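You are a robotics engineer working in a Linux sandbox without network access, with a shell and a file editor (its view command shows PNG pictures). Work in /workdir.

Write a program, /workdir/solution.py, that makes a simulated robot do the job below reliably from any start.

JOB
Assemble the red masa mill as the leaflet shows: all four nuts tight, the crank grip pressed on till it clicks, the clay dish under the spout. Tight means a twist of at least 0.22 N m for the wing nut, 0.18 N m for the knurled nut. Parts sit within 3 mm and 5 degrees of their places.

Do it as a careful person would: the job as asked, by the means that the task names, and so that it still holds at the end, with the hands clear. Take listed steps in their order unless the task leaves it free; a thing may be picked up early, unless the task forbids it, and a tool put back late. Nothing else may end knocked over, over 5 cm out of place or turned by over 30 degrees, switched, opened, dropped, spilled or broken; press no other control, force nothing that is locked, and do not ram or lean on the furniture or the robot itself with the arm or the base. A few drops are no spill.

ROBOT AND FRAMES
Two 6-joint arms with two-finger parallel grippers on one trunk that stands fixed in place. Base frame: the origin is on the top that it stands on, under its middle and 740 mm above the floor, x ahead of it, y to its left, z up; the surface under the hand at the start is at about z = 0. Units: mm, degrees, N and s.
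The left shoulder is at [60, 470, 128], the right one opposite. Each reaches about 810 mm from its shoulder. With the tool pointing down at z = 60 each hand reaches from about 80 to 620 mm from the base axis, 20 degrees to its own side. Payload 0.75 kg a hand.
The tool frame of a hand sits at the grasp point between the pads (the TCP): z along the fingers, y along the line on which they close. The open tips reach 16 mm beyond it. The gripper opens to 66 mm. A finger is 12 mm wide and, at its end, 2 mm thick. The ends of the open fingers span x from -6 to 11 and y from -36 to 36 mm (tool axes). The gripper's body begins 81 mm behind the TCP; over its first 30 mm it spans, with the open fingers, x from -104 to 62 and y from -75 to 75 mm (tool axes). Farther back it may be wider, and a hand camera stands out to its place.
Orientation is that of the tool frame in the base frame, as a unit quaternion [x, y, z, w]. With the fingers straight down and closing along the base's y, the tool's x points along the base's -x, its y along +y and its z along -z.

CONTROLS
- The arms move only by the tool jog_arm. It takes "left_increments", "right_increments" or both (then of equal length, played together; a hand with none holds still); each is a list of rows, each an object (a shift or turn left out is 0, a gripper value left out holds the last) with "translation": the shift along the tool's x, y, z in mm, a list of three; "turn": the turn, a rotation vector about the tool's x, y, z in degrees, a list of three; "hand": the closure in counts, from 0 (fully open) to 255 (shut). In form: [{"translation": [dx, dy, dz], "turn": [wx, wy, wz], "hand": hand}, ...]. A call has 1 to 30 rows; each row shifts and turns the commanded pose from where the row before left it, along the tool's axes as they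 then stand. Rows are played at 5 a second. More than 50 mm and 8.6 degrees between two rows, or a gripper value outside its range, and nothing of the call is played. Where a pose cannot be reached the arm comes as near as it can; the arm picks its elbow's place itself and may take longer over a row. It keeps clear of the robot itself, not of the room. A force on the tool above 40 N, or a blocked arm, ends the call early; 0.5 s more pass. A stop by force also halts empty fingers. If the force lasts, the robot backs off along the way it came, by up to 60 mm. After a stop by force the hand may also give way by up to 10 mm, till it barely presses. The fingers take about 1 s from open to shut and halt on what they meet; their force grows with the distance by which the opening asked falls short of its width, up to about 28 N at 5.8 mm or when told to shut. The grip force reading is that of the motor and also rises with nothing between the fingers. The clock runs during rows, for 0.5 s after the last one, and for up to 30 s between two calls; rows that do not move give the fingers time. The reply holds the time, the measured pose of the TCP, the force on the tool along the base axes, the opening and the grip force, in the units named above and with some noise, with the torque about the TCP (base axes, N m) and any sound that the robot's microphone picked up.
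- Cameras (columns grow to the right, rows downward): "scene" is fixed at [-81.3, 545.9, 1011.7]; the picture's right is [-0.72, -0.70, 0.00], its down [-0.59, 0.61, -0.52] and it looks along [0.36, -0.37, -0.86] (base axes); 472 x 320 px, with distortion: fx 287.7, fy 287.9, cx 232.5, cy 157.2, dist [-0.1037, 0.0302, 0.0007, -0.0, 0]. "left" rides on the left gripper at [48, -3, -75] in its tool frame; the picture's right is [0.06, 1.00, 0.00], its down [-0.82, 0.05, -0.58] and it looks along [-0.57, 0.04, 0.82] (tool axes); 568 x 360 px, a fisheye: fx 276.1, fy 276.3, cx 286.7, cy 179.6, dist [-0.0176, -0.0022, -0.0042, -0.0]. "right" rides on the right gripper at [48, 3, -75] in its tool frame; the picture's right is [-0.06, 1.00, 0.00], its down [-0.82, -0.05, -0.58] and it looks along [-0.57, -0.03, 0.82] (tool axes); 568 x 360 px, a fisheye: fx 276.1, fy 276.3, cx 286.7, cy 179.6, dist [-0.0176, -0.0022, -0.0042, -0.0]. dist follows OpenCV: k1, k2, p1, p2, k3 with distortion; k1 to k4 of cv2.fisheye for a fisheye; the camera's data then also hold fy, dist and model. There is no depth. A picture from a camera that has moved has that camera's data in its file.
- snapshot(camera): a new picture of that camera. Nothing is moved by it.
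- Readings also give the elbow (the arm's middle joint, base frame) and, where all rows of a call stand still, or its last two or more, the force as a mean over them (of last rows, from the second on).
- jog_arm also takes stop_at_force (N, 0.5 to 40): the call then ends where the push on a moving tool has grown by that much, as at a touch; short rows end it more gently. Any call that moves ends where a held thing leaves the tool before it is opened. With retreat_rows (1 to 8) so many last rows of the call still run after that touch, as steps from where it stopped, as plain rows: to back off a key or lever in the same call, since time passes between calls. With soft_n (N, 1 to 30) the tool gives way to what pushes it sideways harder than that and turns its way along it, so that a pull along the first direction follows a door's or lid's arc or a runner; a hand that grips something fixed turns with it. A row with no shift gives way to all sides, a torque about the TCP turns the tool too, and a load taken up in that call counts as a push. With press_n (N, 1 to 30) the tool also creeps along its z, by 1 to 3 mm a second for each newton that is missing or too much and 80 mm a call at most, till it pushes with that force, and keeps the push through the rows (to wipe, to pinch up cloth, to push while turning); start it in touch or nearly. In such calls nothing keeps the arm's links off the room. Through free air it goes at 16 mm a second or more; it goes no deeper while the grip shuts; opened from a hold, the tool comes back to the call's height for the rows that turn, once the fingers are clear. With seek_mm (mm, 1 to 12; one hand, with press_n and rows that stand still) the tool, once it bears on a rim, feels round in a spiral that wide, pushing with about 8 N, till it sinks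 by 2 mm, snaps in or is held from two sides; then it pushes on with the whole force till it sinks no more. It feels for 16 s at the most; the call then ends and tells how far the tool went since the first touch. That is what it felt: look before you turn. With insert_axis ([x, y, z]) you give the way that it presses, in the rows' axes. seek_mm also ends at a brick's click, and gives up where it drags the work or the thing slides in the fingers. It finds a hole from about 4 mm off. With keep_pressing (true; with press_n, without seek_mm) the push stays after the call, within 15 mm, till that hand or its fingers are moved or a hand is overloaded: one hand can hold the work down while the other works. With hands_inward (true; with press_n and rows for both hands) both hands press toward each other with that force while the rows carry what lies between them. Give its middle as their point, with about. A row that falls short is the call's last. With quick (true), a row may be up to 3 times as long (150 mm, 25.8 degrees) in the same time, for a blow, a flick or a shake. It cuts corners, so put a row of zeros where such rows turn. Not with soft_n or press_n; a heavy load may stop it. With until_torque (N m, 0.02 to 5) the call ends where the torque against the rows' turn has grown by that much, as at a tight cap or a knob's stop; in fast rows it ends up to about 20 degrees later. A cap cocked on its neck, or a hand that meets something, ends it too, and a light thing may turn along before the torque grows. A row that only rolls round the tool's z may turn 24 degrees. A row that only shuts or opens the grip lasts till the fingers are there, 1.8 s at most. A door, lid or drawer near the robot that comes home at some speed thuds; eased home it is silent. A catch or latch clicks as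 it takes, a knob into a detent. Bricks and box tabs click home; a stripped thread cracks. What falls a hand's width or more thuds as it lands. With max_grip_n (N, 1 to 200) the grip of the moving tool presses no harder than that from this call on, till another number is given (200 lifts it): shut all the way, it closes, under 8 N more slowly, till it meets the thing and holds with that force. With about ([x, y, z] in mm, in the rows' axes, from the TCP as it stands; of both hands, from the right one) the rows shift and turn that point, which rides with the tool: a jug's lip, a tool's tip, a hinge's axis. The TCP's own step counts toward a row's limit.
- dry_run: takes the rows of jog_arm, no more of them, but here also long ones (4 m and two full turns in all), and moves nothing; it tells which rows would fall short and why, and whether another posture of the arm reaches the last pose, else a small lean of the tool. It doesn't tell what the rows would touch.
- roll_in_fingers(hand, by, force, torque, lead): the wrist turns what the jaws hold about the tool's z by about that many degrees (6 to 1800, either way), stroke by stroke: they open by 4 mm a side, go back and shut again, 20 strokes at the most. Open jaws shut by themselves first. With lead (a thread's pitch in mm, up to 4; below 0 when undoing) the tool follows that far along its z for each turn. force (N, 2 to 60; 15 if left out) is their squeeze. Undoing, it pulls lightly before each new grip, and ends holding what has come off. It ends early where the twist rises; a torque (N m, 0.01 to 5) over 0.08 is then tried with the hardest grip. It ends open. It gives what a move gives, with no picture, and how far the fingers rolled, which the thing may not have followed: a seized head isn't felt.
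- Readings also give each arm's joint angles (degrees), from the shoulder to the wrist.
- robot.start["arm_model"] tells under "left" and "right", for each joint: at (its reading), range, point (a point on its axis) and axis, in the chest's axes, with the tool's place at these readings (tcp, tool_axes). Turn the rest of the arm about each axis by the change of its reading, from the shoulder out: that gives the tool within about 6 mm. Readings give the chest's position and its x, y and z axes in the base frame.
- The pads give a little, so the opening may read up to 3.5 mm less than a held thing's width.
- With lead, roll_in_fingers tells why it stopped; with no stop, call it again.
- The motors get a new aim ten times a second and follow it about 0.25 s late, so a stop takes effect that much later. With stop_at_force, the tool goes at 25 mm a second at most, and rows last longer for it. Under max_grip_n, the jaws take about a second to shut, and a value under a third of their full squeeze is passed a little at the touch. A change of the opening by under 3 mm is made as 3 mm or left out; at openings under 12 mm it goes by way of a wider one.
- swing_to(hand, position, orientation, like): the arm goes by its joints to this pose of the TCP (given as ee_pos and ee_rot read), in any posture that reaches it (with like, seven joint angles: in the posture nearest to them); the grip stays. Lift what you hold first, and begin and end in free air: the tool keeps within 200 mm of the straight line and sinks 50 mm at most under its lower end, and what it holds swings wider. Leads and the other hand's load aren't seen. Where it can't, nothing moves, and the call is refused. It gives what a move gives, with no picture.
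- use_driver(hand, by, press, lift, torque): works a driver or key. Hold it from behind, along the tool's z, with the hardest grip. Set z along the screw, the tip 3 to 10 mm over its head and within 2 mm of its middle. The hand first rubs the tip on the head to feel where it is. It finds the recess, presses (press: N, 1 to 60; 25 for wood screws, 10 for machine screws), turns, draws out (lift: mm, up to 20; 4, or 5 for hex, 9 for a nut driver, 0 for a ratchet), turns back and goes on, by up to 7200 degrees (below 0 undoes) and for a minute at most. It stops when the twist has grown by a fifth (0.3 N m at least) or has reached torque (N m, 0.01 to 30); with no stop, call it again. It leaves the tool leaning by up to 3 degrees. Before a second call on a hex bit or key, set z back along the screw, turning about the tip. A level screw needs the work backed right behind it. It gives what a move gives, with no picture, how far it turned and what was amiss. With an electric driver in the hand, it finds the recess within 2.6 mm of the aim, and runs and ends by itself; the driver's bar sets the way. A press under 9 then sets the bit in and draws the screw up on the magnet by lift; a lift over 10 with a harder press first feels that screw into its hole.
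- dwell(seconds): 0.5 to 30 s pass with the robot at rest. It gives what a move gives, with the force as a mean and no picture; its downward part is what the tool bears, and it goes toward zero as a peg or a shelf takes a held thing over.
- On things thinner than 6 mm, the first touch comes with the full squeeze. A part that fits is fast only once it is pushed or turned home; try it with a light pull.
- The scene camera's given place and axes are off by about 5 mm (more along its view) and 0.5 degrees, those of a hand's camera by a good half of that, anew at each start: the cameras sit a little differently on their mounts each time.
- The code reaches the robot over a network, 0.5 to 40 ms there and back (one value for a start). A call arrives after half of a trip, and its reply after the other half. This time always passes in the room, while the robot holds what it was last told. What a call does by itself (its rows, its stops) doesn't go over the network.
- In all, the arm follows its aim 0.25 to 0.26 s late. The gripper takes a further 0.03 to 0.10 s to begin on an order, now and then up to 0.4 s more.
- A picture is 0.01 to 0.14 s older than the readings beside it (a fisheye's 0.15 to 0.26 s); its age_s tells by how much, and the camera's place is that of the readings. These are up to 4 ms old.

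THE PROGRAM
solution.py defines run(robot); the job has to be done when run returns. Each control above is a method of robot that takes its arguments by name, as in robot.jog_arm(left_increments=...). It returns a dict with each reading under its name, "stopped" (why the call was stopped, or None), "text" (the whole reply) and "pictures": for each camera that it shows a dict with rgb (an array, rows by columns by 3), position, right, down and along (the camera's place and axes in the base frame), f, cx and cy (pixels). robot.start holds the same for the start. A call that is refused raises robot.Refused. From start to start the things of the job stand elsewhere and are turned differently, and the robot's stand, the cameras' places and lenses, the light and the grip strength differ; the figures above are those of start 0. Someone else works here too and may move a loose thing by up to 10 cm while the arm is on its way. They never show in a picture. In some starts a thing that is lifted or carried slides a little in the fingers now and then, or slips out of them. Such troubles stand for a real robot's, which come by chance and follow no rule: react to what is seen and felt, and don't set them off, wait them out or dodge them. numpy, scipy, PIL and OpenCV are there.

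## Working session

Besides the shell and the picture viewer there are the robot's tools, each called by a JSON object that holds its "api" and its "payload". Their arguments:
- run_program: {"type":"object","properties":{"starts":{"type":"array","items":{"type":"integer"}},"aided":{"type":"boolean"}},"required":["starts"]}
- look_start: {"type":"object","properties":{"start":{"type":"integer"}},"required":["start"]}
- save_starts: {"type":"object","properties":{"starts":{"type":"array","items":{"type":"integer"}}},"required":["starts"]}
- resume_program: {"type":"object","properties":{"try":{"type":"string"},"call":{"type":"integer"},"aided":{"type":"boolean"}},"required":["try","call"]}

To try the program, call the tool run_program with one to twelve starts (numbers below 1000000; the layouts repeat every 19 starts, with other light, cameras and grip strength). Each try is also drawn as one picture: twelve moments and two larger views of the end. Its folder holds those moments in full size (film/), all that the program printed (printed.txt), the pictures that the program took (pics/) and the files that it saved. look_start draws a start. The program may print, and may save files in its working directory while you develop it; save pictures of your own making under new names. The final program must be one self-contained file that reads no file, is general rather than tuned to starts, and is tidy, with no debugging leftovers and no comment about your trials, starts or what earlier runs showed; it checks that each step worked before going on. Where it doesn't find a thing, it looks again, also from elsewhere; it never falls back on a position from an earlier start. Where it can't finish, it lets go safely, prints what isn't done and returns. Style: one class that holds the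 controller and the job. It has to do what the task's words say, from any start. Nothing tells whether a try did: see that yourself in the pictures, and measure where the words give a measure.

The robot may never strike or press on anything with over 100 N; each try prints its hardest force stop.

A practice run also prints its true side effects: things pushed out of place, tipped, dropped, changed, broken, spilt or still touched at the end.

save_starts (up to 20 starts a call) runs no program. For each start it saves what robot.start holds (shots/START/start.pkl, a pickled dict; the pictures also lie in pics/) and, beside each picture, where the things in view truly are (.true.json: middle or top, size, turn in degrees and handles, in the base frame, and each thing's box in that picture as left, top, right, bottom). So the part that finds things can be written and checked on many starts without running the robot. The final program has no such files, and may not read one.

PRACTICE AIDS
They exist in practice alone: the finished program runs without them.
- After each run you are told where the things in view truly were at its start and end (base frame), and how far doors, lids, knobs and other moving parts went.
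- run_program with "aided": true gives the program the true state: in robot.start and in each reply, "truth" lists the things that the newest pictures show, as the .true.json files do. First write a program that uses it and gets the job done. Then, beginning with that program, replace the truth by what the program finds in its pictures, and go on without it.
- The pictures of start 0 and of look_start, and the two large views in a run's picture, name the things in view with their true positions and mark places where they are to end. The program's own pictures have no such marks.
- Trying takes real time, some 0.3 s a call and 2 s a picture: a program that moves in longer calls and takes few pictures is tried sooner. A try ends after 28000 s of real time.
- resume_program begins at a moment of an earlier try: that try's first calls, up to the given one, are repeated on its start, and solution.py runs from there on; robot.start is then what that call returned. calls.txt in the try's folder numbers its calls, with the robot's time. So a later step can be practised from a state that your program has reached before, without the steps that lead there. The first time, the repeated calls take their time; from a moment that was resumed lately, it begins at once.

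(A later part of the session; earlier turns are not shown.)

```bash
cd /workdir; sed -n 840,1250p src/g_job.py
```

```text
        return self.seat_of(thing, height) @ upright(*aside[:2], 0, aside[2]) @ inverse(thing.place)

    def hold_over(self, arm, thing, height, within=0.5, aside=(0, 0, 0)):
        self.settle(arm, self.carrying(thing, height, aside), thing.place[:3, 3], within)

    def lower(self, arm, thing, height, pace=4, aside=(0, 0, 0)):
        """Lowers a held part towards a height over its seat, and returns the height that it gets to."""
        self.slide(arm, self.carrying(thing, height, aside), pace, rest=1, lead=np.zeros(6))
        return self.offset(thing)[2, 3]

    def rub(self, arm, thing, height, radius, aside, trim):
        """Like lower, for a part that is held up: it first goes round in a circle under a light push, twisting to and fro.

        The trim gathers by how much the soft arm has to be led for the part to stay in touch and around the spot."""
        held = self.offset(thing)[2, 3]
        circle = [radius * direction(36 * i) + 1.8 * (-1) ** i * UP for i in range(11)] + [0]
        tools = [self.carrying(thing, max(height, held - 5) + trim[2], aside + trim * (1, 1, 0) + each) for each in circle]
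        way = [arm.joints_for(tool, 0) for tool in tools]
        if all(joints is not None for joints in way):
            self.glide(arm, way, 7, 1, arm.lead_for(-3 * UP, thing.where()[:3, 3]), (1, 0, 1, 1, 1, 1))
            self.belief.loosen((thing, 'place'), spread(0.3, 0.3, 1.2, 0.8, 0.8, 0.5))
            off = self.offset(thing)[:3, 3] - (*aside[:2], held)
            trim[:] = np.clip(trim - (0.4 * off[0], 0.4 * off[1], max(off[2] - 0.3, 0)), (-2, -2, -6), 2)
        return self.lower(arm, thing, height, aside=aside)

    def descend(self, arm, thing, height):
        """Lowers a held part in stages, stops where it stays held up, and returns the height that it gets to."""
        now = self.offset(thing)[2, 3]
        for stage in np.linspace(now, height, int(abs(now - height) // 14) + 2)[1:]:
            now = self.lower(arm, thing, stage, 6)
            if now > stage + 6:
                now = self.rub(arm, thing, stage, 1, np.zeros(3), np.zeros(3))
            if now > stage + 4:
                return self.lower(arm, thing, now - 1)
        return now

    def enter(self, arm, thing, gate):
        """Feels a held part into a narrow fit, trying farther and farther from where the cameras put it.

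        A part that only crept down is looked at again, as it may have slid up in the fingers instead."""
        trim = np.zeros(3)
        for attempt in range(9):
            aside = 0.8 * np.sqrt(attempt) * direction(137.5 * attempt) + UP * 1.2 * wrap(attempt, 3) * bool(thing.period)
            self.hold_over(arm, thing, gate + 5, 1.0)
            self.check_hold(arm, thing)
            self.hold_over(arm, thing, gate + 4, aside=aside)
            heights = [self.lower(arm, thing, gate - 7, aside=aside)]
            for radius in (1, -2, 2, -3.2):
                if heights[-1] > gate - 3 - (radius == 1):
                    heights.append(self.rub(arm, thing, gate - 7, radius, aside, trim))
            if len(heights) > 2 and gate - 3 >= heights[-1] > heights[-2] - 2:
                self.check_hold(arm, thing)
            if self.offset(thing)[2, 3] <= gate - 3:
                return
            self.lower(arm, thing, gate + 4, aside=aside)
        raise Trouble(f'the {thing.name} does not go in')

    def insert(self, arm, thing):
        """Takes a held part down to where it is let go; if it sticks on the way, it enters its last fit anew."""
        goal, gates = thing.way.drop or thing.perch - 2, thing.gates
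        for slack in (6, 7.5, 9, 10.5):
            for gate in gates:
                self.enter(arm, thing, gate)
            if thing.onto == 'crank' and self.descend(arm, thing, 4) < 11:
                self.swing_crank(arm)
            if self.descend(arm, thing, goal) < goal + slack:
                return
            gates = gates[-1:]
        raise Trouble(f'the {thing.name} sticks above its seat')

    def bring(self, arm, thing):
        goal = shifted(self.seat_of(thing, thing.perch), thing.way.approach)
        tool = goal @ inverse(thing.place)
        self.travel(arm, goal @ thing.way.grip.tool if arm.joints_for(tool, 0) is None else tool)
        self.watch(self.other(arm), thing)
        self.check_hold(arm, thing)

    def ratings(self, views, thing, heights):
        """How well the views bear out that a part sits at each of these heights over its seat."""
        for view in views:
            self.locate(view, self.mill)
        fits = [[view.fit(thing.shape, inverse(view.eye()) @ self.seat_of(thing, height), spread(1, 1, 1.5, 1.5, 1.5, 3),
                          self.hiders(view, thing), 2) for view in views] for height in heights]
        return np.array([max([fit.support for fit in row if fit], default=0) for row in fits])

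    def inspect(self, thing):
        """Makes sure that a part that was let go has come to rest on its seat, and is neither hung up over it nor gone."""
        heights = list(range(round(thing.perch), round(max(thing.perch, thing.way.drop)) + 13, 6))
        heights += [gate for gate in thing.gates if gate > heights[-1] + 3]
        ratings = np.zeros(len(heights))
        for turn in (None, 25, -25):
            snapshots = map(self.snapshot, self.arms) if turn is None else [self.photograph(self.left, thing.place[:3, 3], 220, turn)]
            views = [self.view(snapshot) for snapshot in snapshots if snapshot]
            ratings = np.maximum(ratings, self.ratings(views, thing, heights))
            if ratings[0] > max(0.3, ratings.max() - 0.1):
                break
        else:
            self.put(thing, self.seat_of(thing, heights[ratings.argmax()]) if ratings.max() > 0.35 else None)
            self.unseat(thing)
        if thing.leeway is not None:
            self.belief.loosen((thing, 'place'), thing.leeway)
            for view in views:
                self.locate(view, thing)
        if not thing.gates and np.linalg.norm(self.offset(thing)[:2, 3]) > 2.5:
            self.unseat(thing)

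    @staticmethod
    def unseat(thing):
        """A part that has missed its seat has to be taken again from where it is."""
        thing.seated, thing.rest = False, 0 if thing.place is None else thing.place[2, 3]
        raise Trouble(f'the {thing.name} has not come to rest on its seat')

    def fit(self, thing):
        """Takes a part to its seat from above, unless it has been let go there, and looks how it sits."""
        if not thing.seated:
            arm = self.fetch(thing)
            self.bring(arm, thing)
            self.insert(arm, thing)
            self.let_go(arm, thing, self.seat_of(thing, thing.perch), SEATED)
            thing.seated = True
            self.leave(arm)
        self.inspect(thing)

    def place_dish(self, dish):
        """Takes the dish in under the spout from the front, just clear of the table, and shifts it till it stands right."""
        if dish.seated:
            return self.inspect(dish)
        arm = self.fetch(dish)
        self.bring(arm, dish)
        for shift in (dish.way.approach * (0.8, 0.8, 0), 0):
            self.settle(arm, shifted(self.seat_of(dish, 5), shift) @ inverse(dish.place), dish.place[:3, 3], 1.5)
        for attempt in range(5):
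            if attempt:
                self.set_fingers(arm, 0)
                self.believe(dish, inverse(arm.tool()) @ dish.place, IN_HAND, arm)
            self.check_hold(arm, dish)
            self.hold_over(arm, dish, 1)
            self.let_go(arm, dish, self.seat_of(dish), spread(3, 3, 1, 0.5, 0.5, 0))
            if dish in self.look(self.arms, [self.mill, dish]) and np.linalg.norm(self.offset(dish)[:2, 3]) < 1.5:
                break
        dish.seated = True
        self.set_fingers(arm, 18)
        self.leave(arm)
        self.inspect(dish)

    # Screwing ----------------------------------------------------------------------------------

    def wrench_posture(self, arm, nut, point, width, stroke):
        """The joints at which a stroke of the wrist around a point can begin, with the hand as upright as may be."""
        obstacles, best = self.obstacles(arm, [nut]), (np.inf, None)
        for lean, azimuth in [(0, 0), *itertools.product(range(4, 25, 4), range(0, 360, 15))]:
            joints = arm.joints_for(pose(point, tool_axes(azimuth, lean)) @ pose(-TIP), 1)
            if joints is not None and lean / 4 < best[0]:
                rolls = [np.r_[joints[:5], roll] for roll in range(-170, 171, 10)]
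                gaps = np.array([self.hand_gap(arm, obstacles, each, width, 4, 12) for each in rolls])
                for end in range(stroke // 10, len(rolls)):
                    cost = lean / 4 + 100 / max(gaps[end - stroke // 10:end + 1].min(), 0.1) ** 2 + (45 / joints[2]) ** 4
                    best = min(best, (cost, rolls[end]), key=lambda option: option[0])
        if best[0] > 15:
            raise Trouble(f'there is no room to turn the {nut.name}')
        return best[1]

    def roll(self, arm, end, width=None, shift=(0, 0, 0), **options):
        """Turns the wrist to an angle; True if the torque stopped it.

        With a width the fingers are set to it first. Without one they grip the work and turn about their own middle."""
        pivot, step = (PINCH, 8.4) if width is None else (np.eye(4), 24)
        first = arm.aim + np.r_[np.linalg.solve(arm.levers(arm.joints, arm.tool()[:3, 3])[:3].T, shift), 0, 0, 0]
        count = int(abs(end - first[5]) // step) + 1
        rows = [] if width is None else [{'hand': closure(width)}] + self.rows(arm, [first])
        rows += [{'turn': [0, 0, (first[5] - end) / count]}] * count
        stopped = self.order('jog_arm', **{arm.side + '_increments': rows}, about=pivot[:3, 3].tolist(), **options)['stopped'] or ''
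        if 'force' in stopped:
            self.take_over(arm)
            raise Trouble(f'the {arm.side} hand met something as it turned')
        arm.aim = arm.solve(spun(arm.forward(first) @ pivot, first[5] - (arm.joints[5] if stopped else end)) @ inverse(pivot))
        if stopped:
            self.take_over(arm, arm.aim)
        return 'torque' in stopped

    def twist(self, arm):
        """The torque with which the hand turns clockwise about its own axis."""
        return np.dot(self.reply[arm.side + '_wrist_torque'], -arm.tool()[:3, 2])

    def stroke(self, arm, end, torque, width=None):
        """Turns clockwise to an angle of the wrist and returns the highest twist; ends early at a torque or a slip."""
        careful, peak = 0, 0
        for _ in range(40):
            if careful:
                self.roll(arm, max(arm.aim[5] - 4, end), width)
                careful -= self.twist(arm) < torque / 2
            elif self.roll(arm, end, width, until_torque=0.7 * torque):
                careful = 5
            peak = max(peak, self.twist(arm))
            if peak >= torque or self.twist(arm) < peak - 0.15 or arm.aim[5] < end + 3:
                break
        return peak

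    def aim_at(self, arm, nut):
        """Looks where a nut is before the fingers, and how its wings are turned if it has any."""
        self.belief.loosen((arm, 'bias'), spread(0.4, 0.4, 0.3, 0.05, 0.05, 0.05))
        view = self.view(self.snapshot(arm))
        self.locate(view, self.mill)
        if nut.period:
            into, doubt = inverse(view.eye()), spread(1.2, 1.2, 2.5, 0.3, 0.3, 8)
            fits = [view.fit(nut.shape, into @ spun(nut.place, turn), doubt, self.hiders(view, nut), 2) for turn in range(0, 180, 15)]
            best = max(filter(None, fits), key=lambda fit: fit.support, default=None)
            if best and best.support > 0.3:
                self.believe(nut, upright(*nut.place[:3, 3], yaw_of(view.eye() @ best.place)), spread(0.4, 0.4, 2, 0.3, 0.3, 5))
                self.locate(view, nut)

    def straddle(self, arm, nut, point):
        """Puts the open fingers around a nut, and returns the posture from which strokes begin."""
        posture = self.wrench_posture(arm, nut, point, 42, 220)
        tool = arm.tool(posture)
        self.travel(arm, tool @ pose((0, 0, -26)), 42, rest=2)
        self.aim_at(arm, nut)
        self.settle(arm, tool, TIP, 0.8, 10)
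        self.take_over(arm)
        return posture

    def wind_back(self, arm, nut, posture, point):
        """Opens the fingers and turns them back till they are beside a nut's wings again."""
        wings = heading(inverse(arm.tool(posture))[:3, :3] @ nut.place[:3, 0])
        self.roll(arm, posture[5] - max(wrap(wings - 80, 180) + 80, 0), 42, 0.6 * (point - carry(arm.tool(), TIP)))

    def follow(self, arm, nut, slack):
        """After a stroke a wing nut is half a turn lower, and trails the fingers by their slack and the wrist's give."""
        nut.perch = max(nut.perch - 0.5, 0)
        wings = heading(arm.tool()[:3, :3] @ direction(-slack - 40 * self.twist(arm)))
        nut.place = upright(*self.seat_of(nut, nut.perch)[:3, 3], wings)

    def run_down(self, nut):
        """Turns a wing nut most of the way down by half turns, with the half-open fingers as two pins."""
        arm, point = self.left, self.seat_of(nut, 11)[:3, 3]
        self.park(self.right)
        posture = self.straddle(arm, nut, point)
        while nut.perch > 0.5:
            self.wind_back(arm, nut, posture, point)
            twist = self.stroke(arm, posture[5] - 215, 0.25, 18)
            self.follow(arm, nut, 35)
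            if twist >= 0.25:
                self.take_over(arm)
                break
        self.set_fingers(arm, 42)
        self.leave(arm)

    def tighten_wing_nut(self, nut, give):
        """Turns a wing nut by its hub till it stands a firm twist, having given way by no more than an angle."""
        arm, point = self.left, self.seat_of(nut, 11)[:3, 3]
        posture = self.straddle(arm, nut, point)
        for _ in range(14):
            self.wind_back(arm, nut, posture, point)
            self.set_fingers(arm, 22)
            self.steer(arm, PINCH[:3, 3], point - 4 * UP, 0.8)
            self.set_fingers(arm, 0)
            first, tight = arm.joints[5], False
            if 11 < arm.width < 16:
                twist = self.stroke(arm, posture[5] - 215, 0.5)
                tight = twist > 0.45 and first - arm.joints[5] < give and 11 < arm.width < 17
                self.follow(arm, nut, 5)
            self.take_over(arm)
            self.set_fingers(arm, 42)
            if tight:
                return self.leave(arm)
            self.steer(arm, TIP, point, 1.5)
            self.aim_at(arm, nut)
        raise Trouble('a wing nut does not get tight')

    # The crank ---------------------------------------------------------------------------------

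    def find_crank(self, arms):
        """Looks where the crank points, which a touch may have changed."""
        crank = self.named['crank']
        self.belief.loosen((crank, 'place'), spread(0.3, 0.3, 0.5, 1, 1, 4))
        if crank not in self.look(arms, [self.mill, crank]):
            raise Trouble('the crank is not in sight')

    def swing_crank(self, arm):
        """With a hand on the peg, brings the crank level and into the leaflet's direction."""
        crank, goal, axes = self.named['crank'], self.mill.place @ CRANK_PLACE, arm.tool()[:3, :3]
        hold, level = carry(inverse(arm.tool()) @ crank.place, PEG), upright(*goal[:3, 3], yaw_of(crank.place))
        for share in np.linspace(0, 1, int(abs(yaw_of(inverse(level) @ goal)) // 8) + 2):
            self.slide(arm, pose(carry(between(level, goal, share), PEG), axes) @ pose(-hold), 6)
        self.steer(arm, hold, carry(goal, PEG), 1.5)
        self.believe(crank, goal, SEATED)

    def take_crank(self, arm):
        """Takes the crank's peg from the side."""
        crank, obstacles = self.named['crank'], self.obstacles(arm)
        tools = [pose(carry(crank.place, PEG), tool_axes(yaw_of(self.mill.place @ CRANK_PLACE) + turn, lean)) @ inverse(PINCH)
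                 for turn in (0, -10, -20) for lean in (-55, -60)]
        tool = min(tools, key=lambda tool: self.strain(arm, obstacles, tool, 21))
        self.travel(arm, self.hover(arm, tool, 21), 21, rest=2)
        self.find_crank([arm])
        self.close_in(arm, pose(carry(crank.place, PEG), tool[:3, :3]) @ inverse(PINCH), 7)
        self.swing_crank(arm)
        self.take_over(arm)

    def tighten_knurled_nut(self, nut):
        """The right hand keeps the spindle from turning, by the crank, while the left one screws the nut down."""
        arm, twists = self.left, [0, 0]
        self.fit(nut)
        self.park(arm)
        self.take_crank(self.right)
        posture = self.straddle(arm, nut, self.seat_of(nut, nut.perch + 7)[:3, 3])
        while min(twists[-2:]) < 0.27 and len(twists) < 20:
            point = self.seat_of(nut, nut.perch + 7)[:3, 3]
            self.roll(arm, posture[5], 40, 0.6 * (point - carry(arm.tool(), TIP)))
            self.steer(arm, PINCH[:3, 3], point, 1.5)
            self.take_over(arm, arm.idle_aim() + arm.lead_for(-3 * UP, point))
            self.set_fingers(arm, 0)
            if not 22 < arm.width < 30:
                raise Trouble('the knurled nut is not between the fingers')
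            twists.append(self.stroke(arm, posture[5] - 215, 0.33))
            self.take_over(arm)
            nut.perch = max(nut.perch - 0.5, 0)
            self.believe(nut, self.seat_of(nut, nut.perch), SEATED)
        for each, width in ((arm, 40), (self.right, 21)):
            self.set_fingers(each, width)
            self.leave(each)
        if min(twists[-2:]) < 0.27:
            raise Trouble('the knurled nut does not get tight')
        self.find_crank(self.arms)

    def press_grip(self, grip):
        """Pushes on the crank grip with shut fingers, harder and harder, till it snaps on."""
        corner, options = np.array([9.0, 0, 16]), []
        for arm, lean in itertools.product(self.arms, range(10, 46, 5)):
            top = carry(grip.place, (0, 0, 42))
            tool = pose(top, tool_axes(self.bearing(arm, top), lean)) @ pose(-corner)
            options.append((lean / 10 + self.strain(arm, self.obstacles(arm, self.arms), raised(tool, 22), 0), arm, tool))
        _, arm, tool = min(options, key=lambda option: option[0])
        self.park(self.other(arm))
        self.travel(arm, raised(tool, 22), 0, rest=2)
        self.belief.loosen((grip, 'place'), spread(2, 2, 0.5, 0.5, 0.5, 0))
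        self.look([arm], [self.mill, grip])
        self.settle(arm, pose(carry(grip.place, (0, 0, 45)), tool[:3, :3]) @ pose(-corner), corner, 1)
        self.take_over(arm)
        aims, top = [arm.aim], carry(self.mill.place @ CRANK_PLACE, PEG)
        while 'snap' not in self.heard and self.reply[arm.side + '_force'][2] < 32 and len(aims) < 12:
            at = carry(arm.tool(), corner)
            levers = arm.levers(arm.joints, at).T * (1, 1, 1, 0, 1, 0)
            aims.append(arm.aim + arm.lead_for(-4 * UP, at) + np.linalg.pinv(levers) @ np.clip((top - at) * (0.6, 0.6, 0), -2, 2))
            self.play(arm, aims[-1:], rest=2)
        self.play(arm, aims[::-1])
        self.slide(arm, raised(arm.tool(), 22), 6)
        if 'snap' not in self.heard:
            raise Trouble('the crank grip does not click')

    # The job -----------------------------------------------------------------------------------

    def recover(self, put_back=False, giving_up=False):
        """After trouble: learns whether a part is still held, and gets both hands out into the open."""
        for arm in self.arms:
            self.take_over(arm)
            thing = arm.load
            if thing and (arm.width < 0.5 or abs(arm.width - thing.way.grip.width) > 6):
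                thing.seated = thing.way.final and np.linalg.norm(self.offset(thing)[:2, 3]) < 10
                self.believe(thing, self.seat_of(thing, thing.perch) if thing.seated else None, SEATED)
            if not arm.load:
                self.set_fingers(arm, min(arm.width + 10, OPEN))
            self.leave(arm)
            if arm.load and (giving_up or put_back and thing.name != 'spindle' and thing.way.start[2, 3] < 45):
                self.set_down(arm, thing, thing.way.start)

    def persist(self, step):
        """Tries a step a few times; True once it has worked."""
        for attempt in range(6):
            try:
                if attempt:
                    self.recover(put_back=attempt % 2 == 0)
                step()
                return True
            except (Trouble, self.robot.Refused) as trouble:
                print('Trouble:', trouble)
        return False

    def steps(self):
        """The job in the order of the leaflet."""
        nuts = [thing for thing in self.things if thing.name == 'wing nut']
        yield 'finding the mill and its parts', self.get_ready
        for thing in self.things[2:-1]:
            yield f'fitting the {thing.name}', functools.partial(self.fit, thing)
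            if thing is nuts[-1]:
                # All three go most of the way down first, so that the plate stays level; then twice round.
                for nut in nuts:
                    yield 'running the wing nuts down', functools.partial(self.run_down, nut)
                for give, nut in itertools.product((360, 55), nuts):
                    yield 'tightening the wing nuts', functools.partial(self.tighten_wing_nut, nut, give)
            elif thing.name == 'knurled nut':
                yield 'tightening the knurled nut', functools.partial(self.tighten_knurled_nut, thing)
            elif thing.name == 'crank grip':
                yield 'pressing the crank grip on', functools.partial(self.press_grip, thing)
        yield 'putting the dish under the spout', functools.partial(self.place_dish, self.things[-1])
        yield 'taking the hands away', lambda: [self.park(arm) for arm in self.arms]

    def run(self):
        steps = list(self.steps())
        while steps and self.persist(steps[0][1]):
            steps.pop(0)
        if steps:
            self.persist(lambda: self.recover(giving_up=True))
            self.persist(steps[-1][1])
            print('Not done:', '; '.join(dict.fromkeys(title for title, _ in steps)))
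        else:
            print('The mill is assembled.')
```

```bash
cd /workdir; cat src/e_parts.py; cat tools/devjob.py; cat tools/exp.py; cat solution.py
```

```text
# ----------------------------------------------------------------------------------------------
# The mill and its parts. Each has its origin in the middle of its underside, with z up.
# ----------------------------------------------------------------------------------------------

STUDS = [86.3 * direction(angle) for angle in (0, 120, 240)]
ROUND = range(0, 360, 15)
SQUARE = (0, 90, 180, 270)
CRANK_PLACE = upright(0, 0, 204.7, -90)     # in the leaflet the crank points to the right, along the bridge
PEG = np.array([110.5, 0, 21])              # the middle of the crank's peg

# Redness, blueness and lightness beside the table's, and how widely each may differ.
BRASS = (0.37, -0.5, -0.35), (0.15, 0.25, 0.6)
WOOD = (0.31, -0.16, -0.04), (0.12, 0.15, 0.3)
GREY = (0.13, 0.07, 0), (0.07, 0.09, 0.4)
BLACK = (0.1, 0.14, -0.95), (0.08, 0.1, 0.35)
BROWN = (0.57, -0.2, -0.25), (0.2, 0.17, 0.4)
RED = (0.9, 0, -0.65), (0.3, 0.15, 0.4)
TELLING = ('dish', 'gasket', 'bridge', 'bronze bush', 'nylon bush', 'block', 'upper plate', 'hopper', 'grinding plate', 'wiper',
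           'crank', 'crank grip', 'knurled nut', 'worm', 'wing nut', 'spindle', 'washer')


def mill_shape():
    shape = Shape().turned([(11, 47), (11, 61), (59.8, 61), (59.8, 89.8), (70, 89.8), (70, 92.8), (75, 92.8), (74, 89.8),
                            (74, 50), (40, 50), (40, 8.2)], rings=(1, 3, 6, 8), flanks=(7,))
    for stud in STUDS:
        shape.turned([(0, 116), (2.8, 116), (2.8, 89.1)], stud[:2], rings=(1,))
        shape.turned([(0, 89.1), (13.2, 89.1), (13.2, 75), (0, 75)], stud[:2], rings=(1,))
    for side in (1, -1):
        shape.turned([(0, 198.7), (4, 198.7), (4, 180.7), (7.3, 180.7), (7.3, 23), (13, 23), (13, 8.2)], (0, side * 108.3),
                     rings=(1, 3), flanks=(1, 3))
        shape.box((-11.9, side * 121.7, 0), (11.9, side * 142.1, 6.1))
    return shape.box((-51.4, -121.7, 0), (51.4, 121.7, 8.2)).box((-103, -30, 50), (-66, 30, 74), edges='')


def block_shape():
    return Shape().box((-69, -34.8, 0), (30, 34.8, 27)).box((-53.6, -24.4, 27), (-43.4, 24.4, 36.5))


def bush_shape(flange, body, length):
    profile = [(6.2, 0), (body, 0), (body, length), (flange, length), (flange, length + 10), (7.5, length + 10),
               (6.2, length + 8.7), (6.2, 0)]
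    return Shape().turned(profile, rings=(1, 3, 4, 6), flanks=(1, 3))


def spindle_shape():
    shape = Shape().turned([(0, 182), (2.9, 182), (2.9, 166.4)], rings=(1,))
    shape.turned([(0, 153.2), (6, 153.2), (6, 90)], rings=(1,)).turned([(0, 0), (6, 0), (6, 20)], rings=(1,))
    shape.box((-7, -7, 20), (7, 7, 87.5), edges='z').square(14, 87.5)
    return shape.box((-4.1, -4.1, 153.2), (4.1, 4.1, 166.4), edges='z').square(8.2, 166.4)


def wiper_shape():
    shape = Shape().turned([(0, 9), (16.2, 9), (16.2, 18), (0, 18)]).square(14.4, 18)
    for angle in SQUARE:
        shape.box((16.5, -1.7, 0), (56, 1.7, 18), upright(0, 0, 0, angle))
    return shape


def plate_shape():
    return Shape().turned([(0, 0), (50, 0), (50, 10), (14.8, 10), (14.8, 24), (0, 24)], rings=(1, 2, 4)).square(14.4, 24)


def worm_shape():
    shape = Shape().turned([(0, 0), (12.4, 0), (12.4, 34), (0, 34)]).square(14.2, 34)
    for height in (2, 8.5, 15, 21.5, 28):
        shape.turned([(12.4, height), (16.5, height)], rings=())
    return shape


def upper_shape():
    shape = Shape().turned([(20.7, 0), (73.5, 0), (73.5, 10), (26.5, 10), (26.5, 30), (20.7, 30), (20.7, 0)],
                           rings=(1, 2, 4, 5), flanks=(3,))
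    for stud in STUDS:
        shape.turned([(3.6, 0), (11.6, 0), (11.6, 10), (3.6, 10), (3.6, 0)], stud[:2], rings=(2, 3), flanks=())
    return shape


def wing_nut_shape():
    shape = Shape().turned([(3.1, 0), (6.8, 0), (6.8, 10.3), (3.1, 10.3), (3.1, 0)], rings=(1, 2, 3), flanks=(1,))
    wing = np.array([(6.8, 0, 2.8), (11.8, 0, 5.8), (16.3, 0, 11.3), (16.3, 0, 16.6), (14.5, 0, 18.4), (8.9, 0, 18.4),
                     (6.8, 0, 10.3)])
    for end in (1, -1):
        faces = [wing * (end, 1, 1) + (0, side, 0) for side in (1.8, -1.8)]
        shape.path(*faces[0]).path(*faces[1]).path(faces[0][3], faces[1][3]).solid(np.vstack(faces))
    return shape


def bridge_shape():
    shape = Shape().turned([(10.3, 0), (18.5, 0), (18.5, 14), (11.3, 14), (10.3, 13), (10.3, 0)], rings=(1, 2, 4), flanks=(1,))
    for end in (1, -1):
        shape.turned([(4.3, 0), (11.9, 0), (11.9, 14), (5.3, 14), (4.3, 13), (4.3, 0)], (end * 108, 0), (1, 2, 4), (1,))
        shape.box((end * 15, -9, 1), (end * 100, 9, 12.5), edges='x')
    return shape


def crank_shape():
    shape = Shape().turned([(0, 0), (14, 0), (14, 14), (0, 14)]).square(8.6, 14).box((12, -6.6, 0), (100, 6.6, 8.2), edges='x')
    return shape.turned([(0, 0), (12.4, 0), (12.4, 8.9), (3.6, 8.9), (3.6, 29.5), (0, 29.5)], (110.5, 0), rings=(1, 2, 4))


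def ring_shape(inner, outer, height):
    return Shape().turned([(inner, 0), (outer, 0), (outer, height), (inner, height), (inner, 0)], rings=(1, 2, 3), flanks=())


def hopper_shape():
    return Shape().turned([(27, 0), (30, 0), (30, 20), (63, 70), (60.5, 70), (27, 20), (27, 0)], rings=(1, 3, 4, 5), flanks=(1, 2))


def knurled_nut_shape():
    return Shape().turned([(0, 0), (13.7, 0), (13.7, 13), (8, 16), (0, 17)], rings=(1, 2), flanks=(1,))


def grip_shape():
    return Shape().turned([(0, 0), (11.6, 0), (11.7, 23), (13.9, 33.3), (9, 42), (0, 42)], rings=(1, 3, 4), flanks=(1, 2, 3))


def dish_shape():
    return Shape().turned([(0, 0), (34, 0), (46, 10), (55, 39), (52, 39), (43, 12), (32, 4), (0, 4)], rings=(2, 3, 4), flanks=(2,))


Grip = collections.namedtuple('Grip', 'cost tool width')


def holds(width, point, leans, azimuths=(0,), spins=ROUND, slant=0, cost=0, short=0):
    """Grips whose fingertips reach down to a point, or stop short of it, with a cost that grows along the list of leans."""
    grips = []
    for (rank, lean), azimuth, spin in itertools.product(enumerate(leans), azimuths, spins):
        pinch = pose(point + UP * (4 * np.cos(lean * DEG) + 5 * abs(np.sin(lean * DEG))), tool_axes(azimuth, lean))
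        tipped = pose(point, rotation((slant * DEG, 0, 0))) @ pose(np.negative(point))
        grips.append(Grip(cost + rank / 2, upright(0, 0, 0, spin) @ tipped @ pinch @ inverse(raised(PINCH, short)), width))
    return grips


@dataclasses.dataclass(eq=False, repr=False)
class Thing:
    """A part: its looks, how it is held and fitted, and its place in the base frame or in a hand."""

    name: str
    shape: Shape
    colour: tuple
    period: float = 0           # the turn after which it looks the same; 0 if it is round
    grips: list = ()
    onto: str = 'mill'          # what it is fitted to
    seat: np.ndarray = None     # its place on that
    turns: tuple = ROUND        # the turns at which it fits its seat
    gates: tuple = ()           # heights over the seat at which it enters a narrow fit
    perch: float = 0            # the height over the seat at which it rests before it is screwed or pressed home
    drop: float = 0             # how far above the seat the fingers may have to let go
    leeway: np.ndarray = None   # how it may lean or shift on its seat
    rest: float = 0             # its height as it lies ready
    stand: tuple = None         # what it lies ready on, and where on that
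    tilts: tuple = ()           # the angles at which it may come to lie when it falls over
    place: np.ndarray = None
    holder: Arm = None
    way: 'Way' = None           # how it is being brought to its seat
    turn: float = 0
    seated: bool = False
    misses: tuple = ()          # the spots at which a close look did not show it

    def __post_init__(self):
        self.fine, self.coarse = self.shape.cloud(3), self.shape.cloud(8)
        self.size = np.linalg.norm(self.coarse, axis=1).max()
        turns = [rotation((tilt * DEG, 0, 0)) for tilt in (0, *self.tilts)]
        self.poses = [pose(-UP * (self.fine @ turn[2]).min(), turn) for turn in turns]

    def where(self):
        return self.place if self.holder is None else self.holder.tool() @ self.place


def make_things():
    """The mill, the block that the spindle stands in, and the parts in the order of the leaflet.

    The costly grips are for parts that have fallen on the table."""
    any_lean, steep = (0, 10, -10, 20, -20, 30, 40, 45, -35, -45), (-45, -40, 45, 50, -50, 40, 35, 55, 30, 20)
    sideways, from_below = (90, -90, 65, -65), (135, -135, 160, -160)
    bronze_grips = holds(31, (0, 0, 15), any_lean) + holds(31, (0, 0, 12), sideways, cost=9) + holds(21, (0, 0, 3), from_below, cost=9)
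    nylon_grips = holds(29, (0, 0, 17), any_lean) + holds(29, (0, 0, 14), sideways, cost=9) + holds(19, (0, 0, 4), from_below, cost=9)
    spindle_grips = (holds(13, (0, 0, 72), (55, 50, 60, 65), spins=SQUARE)
                     + holds(13, (0, 0, 72), (55, 60, 65, 90, -90), spins=SQUARE, cost=4, short=2.5)
                     + holds(13, (0, 0, 45), sideways, spins=SQUARE, cost=9, short=2.5))
    worm_grips = holds(32, (0, 0, 17), steep) + holds(32, (0, 0, 12), sideways, cost=9)
    gasket_grips = holds(9, (0, 64.6, -1), any_lean, (0, 180)) + holds(9, (0, 64.6, 2.2), any_lean, (0, 180), cost=3)
    wing_nut_grips = [grip for spin in (0, 15, -15, 30, -30, 45, -45)
                      for grip in holds(13, (0, 0, 3), any_lean, (0, 180), (spin,), cost=(spin / 25) ** 2)]
    wing_nut_grips += holds(13, (0, 0, 3), (55, 65), (0, 180), (0, 25, -25, 45, -45), cost=9)
    wing_nut_grips += holds(32, (0, 0, 8), (45, -45, 65, -65), (90, 270), (0,), cost=9, short=2.5)
    wing_nut_grips += holds(32, (0, 0, 8), (90, -90), (90, 270), (0,), cost=10)
    hopper_grips = holds(2, (0, 52.8, 56.7), (0, 10, -10), (0, 180), slant=-33.5)
    hopper_grips += holds(2, (0, 52.8, 56.7), (30, -30, 50, -50), (0, 180), slant=-33.5, cost=9)
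    crank_grips = [grip for x in (26, 50, 80) for grip in holds(13, (x, 0, 3), any_lean, (0, 180), (0,), cost=x / 13 - 2)]
    crank_grips += holds(7, (110.5, 0, 12), any_lean, range(0, 360, 30), (0,), cost=6)
    bridge_grips = holds(36, (0, 0, 4), any_lean, spins=(0, 180)) + holds(36, (0, 0, 4), any_lean, spins=(-30, 30, 150, 210), cost=2)
    return [
        Thing('mill', mill_shape(), RED, 360),
        Thing('block', block_shape(), WOOD, 360),
        Thing('bronze bush', bush_shape(15.7, 10.6, 12), BRASS, 0, bronze_grips,
              'mill', upright(0, 0, 49), gates=(12,), tilts=(67, 90, 180)),
        Thing('spindle', spindle_shape(), GREY, 90, spindle_grips,
              'mill', upright(0, 0, 49, 28), SQUARE, (21.5,), leeway=spread(0.5, 0.5, 0, 1.5, 1.5, 3.5),
              stand=('block', upright(0, 0, 7)), tilts=(90,)),
        Thing('wiper', wiper_shape(), GREY, 90, holds(31, (0, 0, 9), steep, (45,), SQUARE),
              'spindle', upright(0, 0, 14), SQUARE, (139, 74), drop=50),
        Thing('grinding plate', plate_shape(), GREY, 90, holds(29, (0, 0, 13), steep),
              'spindle', upright(0, 0, 32), SQUARE, (121, 56), drop=40),
        Thing('worm', worm_shape(), GREY, 90, worm_grips,
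              'spindle', upright(0, 0, 56), SQUARE, (97, 32), drop=20, tilts=(90,)),
        Thing('gasket', ring_shape(59.8, 69.5, 4), BROWN, 0, gasket_grips,
              'mill', upright(0, 0, 90), drop=10, leeway=spread(2.5, 2.5, 1, 0.7, 0.7, 0), rest=14),
        Thing('upper plate', upper_shape(), GREY, 120, holds(53, (0, 0, 14), steep),
              'mill', upright(0, 0, 94), (0, 120, 240), (45, 22)),
        *(Thing('wing nut', wing_nut_shape(), BRASS, 180, wing_nut_grips,
                'mill', pose(stud + UP * 104), gates=(11.7,), perch=6, tilts=(90,)) for stud in STUDS),
        Thing('hopper', hopper_shape(), GREY, 0, hopper_grips,
              'mill', upright(0, 0, 104), gates=(20,), tilts=(64.8,)),
        Thing('bridge', bridge_shape(), RED, 180, bridge_grips,
              'mill', upright(0, 0, 180.2, 90), (0, 180), (18,)),
        Thing('nylon bush', bush_shape(14.7, 9.6, 14), BLACK, 0, nylon_grips,
              'spindle', upright(0, 0, 131.2), gates=(34.7, 21.3, 14), tilts=(70, 90, 180)),
        Thing('crank', crank_shape(), GREY, 360, crank_grips,
              'spindle', upright(0, 0, 155.7), SQUARE, (26.3, 10.7), leeway=spread(0.5, 0.5, 0, 2, 2, 3.5)),
        Thing('washer', ring_shape(3.4, 11.9, 3), GREY, 0, holds(23, (0, 0, -2), any_lean) + holds(23, (0, 0, 2.2), any_lean, cost=3),
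              'spindle', upright(0, 0, 169.7), gates=(12.3,), drop=8, stand=('block', upright(-48.5, 0, 37))),
        Thing('knurled nut', knurled_nut_shape(), BLACK, 0, holds(27, (0, 0, 4), any_lean) + holds(27, (0, 0, 2), sideways, cost=9),
              'spindle', upright(0, 0, 172.7), gates=(11.3,), perch=5, tilts=(90,)),
        Thing('crank grip', grip_shape(), BROWN, 0, holds(24, (0, 0, 16), any_lean) + holds(24, (0, 0, 16), sideways, cost=9),
              'crank', upright(110.5, 0, 8.9), gates=(20.6,), tilts=(86,)),
        Thing('dish', dish_shape(), BROWN, 0, holds(3, (0, 49.3, 25), (0, 10, 20, -10), (0, 180), slant=-17),
              'mill', upright(-120, 0, 0), leeway=spread(2, 2, 0.5, 0.3, 0.3, 0)),
    ]
import os; os.environ['OPENBLAS_NUM_THREADS']='1'; os.environ['OMP_NUM_THREADS']='1'
import sys,types,traceback
exec(open('/workdir/tools/dev.py').read()); cv2.setNumThreads(0)
import io
class Counted:
    def __init__(s,robot): s._l=[]; s._r=robot; s.start=robot.start; s.Refused=robot.Refused; s.n=0; s.t=0; s.real=0; s.truth={}; s.note(robot.start)
    def note(s,r):
        s.t=r.get('time_s',s.t); w=0
        s.last=r.get('truth') or getattr(s,'_l',[]); s._l=s.last
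        for t in r.get('truth') or []:
            n=t['name']
            if n=='wing nut': n+=str(w); w+=1
            s.truth[n]=t
    def __getattr__(s,name):
        def f(**kw):
            t=time.time(); s.n+=1; r=getattr(s._r,name)(**kw); s.real+=time.time()-t; s.note(r)
            for l in r.get('text','').split('\n'):
                if any(w in l.lower() for w in ('sound','click','thud','crack','heard','microph')): print(f'[{s.n} {s.t:.0f}s] SOUND',name,l[:200],[k for k in r if not k.startswith(('left','right','chest','head','text','pictures','truth','time_s','stopped'))],flush=True)
            return r
        return f
class P(pickle.Pickler):
    def persistent_id(s,o):
        if isinstance(o,Counted): return 'robot'
        if isinstance(o,type) and o.__name__ in ('Grip','Way','Arm','Thing','Shape','Belief','Dev','MillAssembler','Fit','View','Exp') : return o.__name__
class U(pickle.Unpickler):
    def persistent_load(s,k): return s.robot if k=='robot' else globals().get(k,Dev)
def save(o,path):
    with open(path,'wb') as f: P(f).dump(o)
def load(path,robot=None):
    with open(path,'rb') as f: u=U(f); u.robot=robot; return u.load()
def fmt(p): return '%s yaw %.1f tilt %.1f'%(p[:3,3].round(1),yaw_of(p),tilt_of(p))
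def describe(T):
    z=T[:3,2]; lean=np.degrees(np.arccos(-z[2])); return '%s%.0f@%.0f'%('-' if T[2,0]>0.01 else '',lean,heading(z) if lean>1 else heading(-T[:3,0]))
def tw(p): t=to_twist(p); return np.r_[t[:3],t[3:]/DEG].round(1)
class Dev(MillAssembler):
    verbose=True; keep=True
    def __init__(s,robot):
        super().__init__(Counted(robot)); s.moves=[]; s.fits=[]; s.newmill=1
    def say(s,*a): print(f'[{s.robot.n} {s.robot.t:.0f}s]',*a,flush=True); s.log('#',*a)
    def log(s,*a):
        with open('log.txt','a') as f: print(f'[{s.robot.n} {s.robot.t:.0f}s]',*a,file=f)
    def order(s,control,**kw):
        if s.robot.real>getattr(s,'limit',4200): raise RuntimeError('out of real time')
        r=super().order(control,**kw)
        if control!='jog_arm' or r['stopped'] or 'sound' in r or any(w in r['text'] for w in ('click','thud','crack','reach')): s.log(control,r['stopped'],{k:v for k,v in r.items() if not k.startswith(('left_','right_','chest','head','text','pictures','truth','time_s','stopped'))},'|'.join(l for l in r['text'].split('\n') if not l.startswith(('left_','right_','chest','head','time_s')))[:500])
        return r
    def glide(s,arm,way,pace,rest=0,lead=None,led=1):
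        q0,aim0,sag0=arm.joints,arm.aim,arm.sag
        super().glide(arm,way,pace,rest,lead,led)
        s.moves.append((s.robot.n,arm.side,q0,aim0,sag0,way[-1],way[-2] if len(way)>1 else q0,arm.aim,arm.joints,lead is None,arm.load and arm.load.name,s.reply[arm.side+'_force'],s.reply[arm.side+'_wrist_torque']))
    def bring(s,arm,th):
        if th.name in getattr(s,'drops',[]): s.drops.remove(th.name); s.dropping=int(np.random.default_rng(s.robot.n).integers(8,27))
        super().bring(arm,th)
    def play(s,arm,aims,*a,**k):
        n=getattr(s,'dropping',0)
        if not n: return super().play(arm,aims,*a,**k)
        s.dropping=0; rows=s.rows(arm,aims); n=min(n,len(rows)-6); rows=rows[:n+2]; rows[n]['hand']=closure(arm.width+12); th=arm.load
        s.order('jog_arm',**{arm.side+'_increments':rows}); s.take_over(arm); s.say(' DROP',th.name,'row',n,'at',th.where()[:3,3].round()); s.set_fingers(arm,0)
        s.robot.snapshot(camera='scene'); s.say('  lies',[(t['centre'],t['tilt']) for t in s.robot.last if th.name.split()[-1] in t['name'] and th.name.split()[0] in t['name'] and np.linalg.norm(th.where()[:2,3]-t['centre'][:2])<150])
        raise Trouble('dropped')
    def snapshot(s,arm):
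        r=super().snapshot(arm); r[0]['n']=s.robot.n; return r
    def view(s,snapshot):
        v=MillAssembler.view(snapshot); v.rgb=snapshot[0]['rgb']; v.n=snapshot[0].get('n',0); return v
    def locate(s,view,thing,least=0.35,**kw):
        before=inverse(view.eye())@thing.where(); dep=s.dependence(view,thing); got=[]; orig=view.fit
        def fit(*a,**k): got.append((orig(*a,**k),a)); return got[-1][0]
        view.fit=fit; sur=[]; so=s.belief.surprise; s.belief.surprise=lambda *a:(sur.append(so(*a)),sur[-1])[1]
        try: r=super().locate(view,thing,least,**kw)
        finally: del view.fit; del s.belief.surprise
        f=got[-1][0] if got else None
        if f is None: s.log('fit',view.n,view.arm.side[0],thing.name,'hidden'); return r
        d=to_twist(inverse(before)@f.place)
        s.log('fit',view.n,view.arm.side[0],thing.name,'OK' if r else 'REJ','sup %.2f n %d sur %.1f'%(f.support,len(f.points),sur[-1] if sur else -1),'d',np.r_[d[:3],d[3:]/DEG].round(1),'dist %.0f'%np.linalg.norm(f.place[:3,3]))
        if s.keep:
            uv=view.project(carry(f.place,f.points)); c=(uv.max(0)+uv.min(0))/2; h=max((uv.max(0)-uv.min(0)).max()/2*1.3,25)
            im=draw(view,[(uv,(255,0,255) if r else (0,0,255))],(c[0],c[1],h),400); cv2.putText(im,'%d%s %s %.2f'%(view.n,view.arm.side[0],thing.name,f.support),(4,14),0,0.5,(0,255,255))
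            os.makedirs('fits',exist_ok=True); cv2.imwrite('fits/%04d_%s.jpg'%(view.n,thing.name.replace(' ','_')),im)
        return r
    def lower(s,arm,th,height,*a,**k):
        b=s.offset(th); r=super().lower(arm,th,height,*a,**k); t=lambda p:np.r_[to_twist(p)[:3],to_twist(p)[3:]/DEG].round(1)
        if height<b[2,3]: s.log('  lower',round(height,1),t(b),'->',t(s.offset(th)),np.array(s.reply[arm.side+'_force']))
        return r
    def plan(s,th):
        w=super().plan(th); th=w.thing; s.say(th.name,th.place[:2,3].round(),w.arm.side[0],'%.1f'%w.cost,describe(s.lying(th)@w.grip.tool),'->',describe(w.goal@w.grip.tool),'drop',w.drop,'' if w.final else 'stage %s tilt %.0f>%.0f'%(w.goal[:2,3].round(),tilt_of(w.start),tilt_of(w.goal))); return w
    def grasp(s,th,way):
        try: super().grasp(th,way)
        finally: s.log('held',way.arm.width,th.holder and tw(way.grip.tool@th.place))
    def find(s,arm,th):
        s.say(' FIND',th.name); super().find(arm,th); s.say(' found',fmt(th.place))
    def enter(s,arm,th,g):
        n=len(s.moves); s.rubs=[]
        try: super().enter(arm,th,g)
        finally: s.say(' gate',g,'moves',len(s.moves)-n,' '.join(s.rubs[-12:]),tw(s.offset(th)))
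    def descend(s,arm,th,h):
        s.rubs=[]; r=super().descend(arm,th,h); s.say(' down',round(h,1),' '.join(s.rubs),tw(s.offset(th)),s.reply[arm.side+'_force']); return r
    def inspect(s,th):
        super().inspect(th); s.say(' inspect',tw(s.offset(th)),s.true(th))
    def ratings(s,views,th,hs):
        r=super().ratings(views,th,hs); s.say(' ratings',(r*100).astype(int)); return r
    def rub(s,arm,th,h,radius,*a):
        b=s.offset(th)[2,3]; r=super().rub(arm,th,h,radius,*a); s.rubs=getattr(s,'rubs',[])+['%.0f>%.0f'%(b,r)]; s.log('  rub',radius,round(b,1),'->',round(r,1),'trim',a[-1].round(1)); return r
    def allow_for_slip(s,views,th):
        p=th.place; t=time.process_time(); super().allow_for_slip(views,th)
        if th.place is not p: s.say(' SLIP',tw(th.place@inverse(p)))
        if time.process_time()-t>0.5: s.log('slip search %.1f s'%(time.process_time()-t))
    def orient(s,view,th,*a,**k):
        p=th.place; super().orient(view,th,*a,**k); s.log('  orient',round(yaw_of(inverse(p)@th.place),1))
    def true(s,th):
        key={'spindle':'mill spindle','wiper':'masa wiper','worm':'feed worm','gasket':'ring gasket','hopper':'corn hopper','bridge':'bearing bridge','crank':'mill crank','washer':'crank washer','dish':'clay dish'}.get(th.name,th.name)
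        return [(t['centre'][:2],t['foot_top_z'],t['yaw'],t['tilt']) for t in s.robot.last if t['name']==key and np.linalg.norm(th.where()[:2,3]-t['centre'][:2])<70]
    def persist(s,step):
        s.at=getattr(s,'at',0)
        if s.at: s.checkpoint('%02d'%s.at)
        ok=super().persist(step); s.at+=1; pickle.dump(s.moves,open('moves.pkl','wb')); return ok
    def recover(s,**k):
        s.say(' RECOVER',k,[(a.width,a.load and a.load.name) for a in s.arms]); super().recover(**k)
    def steps(s):
        return list(super().steps())[getattr(s,'at',0):getattr(s,'until',99)]
    def stroke(s,arm,end,torque,width=None):
        q=arm.joints[5]; r=super().stroke(arm,end,torque,width); s.log('stroke',width or 0,'T %.2f by %.0f q6 %.0f w %.1f'%(r,q-arm.joints[5],arm.joints[5],arm.width),np.array(s.reply[arm.side+'_force']))
        if r>0.24: s.say(' twist %.2f by %.0f w %.1f'%(r,q-arm.joints[5],arm.width))
        return r
    def checkpoint(s,name):
        s.absolute=s.robot.n+getattr(s,'base',0); save(s,f'ck_{name}.pkl'); s.say('ck',name,'call',s.robot.n+getattr(s,'base',0),'cpu %.0f real %.0f'%(time.process_time(),s.robot.real))
    @classmethod
    def resume(cls,robot,path):
        s=load(path,Counted(robot)); s.__class__=cls; s.reply=robot.start; s.moves=[]; s.heard=getattr(s,'heard',''); s.base=getattr(s,'absolute',0)
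        for a in s.arms: a.read(robot.start)
        new=make_things(); s.draw=np.random.default_rng(0)
        for a,b in zip(s.things,new):
            for k,v in vars(b).items():
                if k not in ('place','holder','seated')+(('way','perch') if 'way' in vars(a) else ())+(('turn',) if 'turn' in vars(a) else ())+(('stand','rest') if 'gates' in vars(a) and k in ('stand','rest') and a.place is not None else ()): setattr(a,k,v)
        return s
exec(open('/workdir/tools/devjob.py').read())
import glob,re
def start_no(): return int(re.search(r'start(\d+)',os.getcwd()).group(1))
def describe(T):
    z=T[:3,2]; lean=np.degrees(np.arccos(-z[2])); return '%s%.0f@%.0f'%('-' if T[2,0]>0.01 else '',lean,heading(z) if lean>1 else heading(-T[:3,0]))
def guard(f):
    def run(robot):
        box={}
        try: f(robot,box)
        except Exception:
            traceback.print_exc(file=sys.stdout,limit=-2)
            if 's' in box: vars(box['s']).pop('roll',0); save(box['s'],'fail.pkl')
        if 's' in box: pickle.dump(box['s'].moves,open('moves.pkl','wb'))
    return run
def tw(p): t=to_twist(p); return np.r_[t[:3],t[3:]/DEG].round(1)
def take(s,arm,th,goals,drop=0):
    for _ in range(3):
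        start=s.lying(th); c,grip,goal,d=s.choose(arm,th,start,goals,drop)
        s.say(th.name,arm.side,'cost %.1f'%c,describe(start@grip),'->',describe(goal@grip),'drop',d)
        s.travel(arm,s.hover(arm,start@grip,th.width+12),th.width+12,rest=2)
        if not s.sight(arm,th): raise Trouble('not seen')
        s.say(' seen',tw(inverse(start)@th.place))
        if span(start,s.lying(th))<35: break
    s.grasp(arm,th,grip); s.say(' held w %.1f'%arm.width,tw(grip@th.place))
    return goal,d

def begin(robot,box,path=None):
    s=box['s']=Dev.resume(robot,path or f'/workdir/v/found{start_no()}.pkl'); s.floor=0; s.keep=True
    if not getattr(s,'newmill',0): s.mill.place=raised(s.mill.place,-2); s.newmill=1
    if path is None:
        for a in s.arms: a.sag=np.zeros(6)
    return s

def take_part(s,arm,th):
    th.turn=0; base=s.seat_of(th)
    goal,d=take(s,arm,th,[spun(base,t) for t in th.turns],th.drop)
    th.turn=yaw_of(inverse(base)@goal); th.stand=None; th.let=d
    return d
def F(s,arm): return np.array(s.reply[arm.side+'_force'])
def bring(s,arm,th):
    rise=s.headroom(s.obstacles(arm),th,s.seat_of(th))
    s.travel(arm,s.seat_of(th,rise)@inverse(th.place)); s.watch(s.other(arm)); s.say('rise %.0f'%rise,s.check_hold(arm,th),tw(s.offset(th)))
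def gate(s,arm,th,g):
    s.hold_over(arm,th,g+5,1.0); ok=s.check_hold(arm,th); s.hold_over(arm,th,g+3); s.say('gate',g,ok,tw(s.offset(th)),F(s,arm))
    h=s.lower(arm,th,g-6); s.say(' ->',tw(s.offset(th)),F(s,arm)); return h<g-2.5
def seat(s,arm,th,d=0):
    s.lower(arm,th,d-2 if d==0 else d,6); s.say('seat',tw(s.offset(th)),F(s,arm))
    s.let_go(arm,th,s.seat_of(th),spread(.5,.5,1,.3,.3,2)); s.say('let go',arm.width)
def truth(s,name):
    t=s.robot.truth.get(name); return t and {k:v for k,v in t.items() if k in('middle','turn','turned','tilt','turn_deg')}
def load_view(s,path):
    import json
    p=json.load(open(path[:-4]+'.json')); p['rgb']=cv2.imread(path)[:,:,::-1]
    arm=s.left if 'left' in path.split('/')[-1] else s.right
    reading=camera_pose(p)@inverse(arm.given_mount); j=arm.solve(reading)
    return s.view((p,arm,j,arm.width)),j

def tr(s,name,cam='right',high=True):
    r=s.robot.snapshot(camera=cam)
    return [(t['centre'],t['yaw'],t['tilt'],t['foot_top_z']) for t in r['truth'] if t['name']==name and (not high or t['centre'][2]>50)]
def TQ(s,arm): return np.array(s.reply[arm.side+'_wrist_torque'])

WANT={'bronze bush':49,'mill spindle':49,'masa wiper':63,'grinding plate':81,'feed worm':105,'ring gasket':90,'upper plate':94,'corn hopper':104,'bearing bridge':180,'nylon bush':180,'mill crank':203.5,'crank washer':218,'knurled nut':221,'crank grip':211.5,'clay dish':0,'wing nut':104}
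def verdict(s):
    for cam in ('left','right','scene'): s.robot.snapshot(camera=cam)
    bad=[]
    for n,t in s.robot.truth.items():
        k=n.rstrip('012')
        if k not in WANT: continue
        c=np.array(t['centre'][:2])-(395,90); r=np.hypot(*c)
        off={'upper plate':abs(r-12.5),'mill crank':abs(r-54.5),'crank grip':abs(r-111),'wing nut':abs(r-86.5),'clay dish':np.hypot(*(c+(120,0)))}.get(k,r)
        if off>3 or abs(t['foot_top_z'][0]-WANT[k])>2.5 or t['tilt']>3 or (k=='mill crank' and abs(t['yaw']+90)>5): bad.append((n,t['centre'],t['foot_top_z'][0],t['tilt'],t['yaw']))
    return bad
def quiet(f):
    def run(robot):
        import contextlib
        box={}
        with open('out.txt','w',buffering=1) as o, contextlib.redirect_stdout(o):
            try:
                f(robot,box)
                if 'truth' in robot.start: print('VERDICT',verdict(box['s']))
            except Exception:
                traceback.print_exc(file=sys.stdout,limit=-4)
                if 's' in box: save(box['s'],'fail.pkl')
        L=open('out.txt').read().split('\n'); print(sum('Trouble' in l for l in L),'troubles;',' / '.join(l[:110] for l in L[-3:]))
    return run
exec(open('/workdir/tools/exp.py').read(),globals())
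@quiet
def run(robot,box):
    s=box['s']=Dev(robot); s.run()
```

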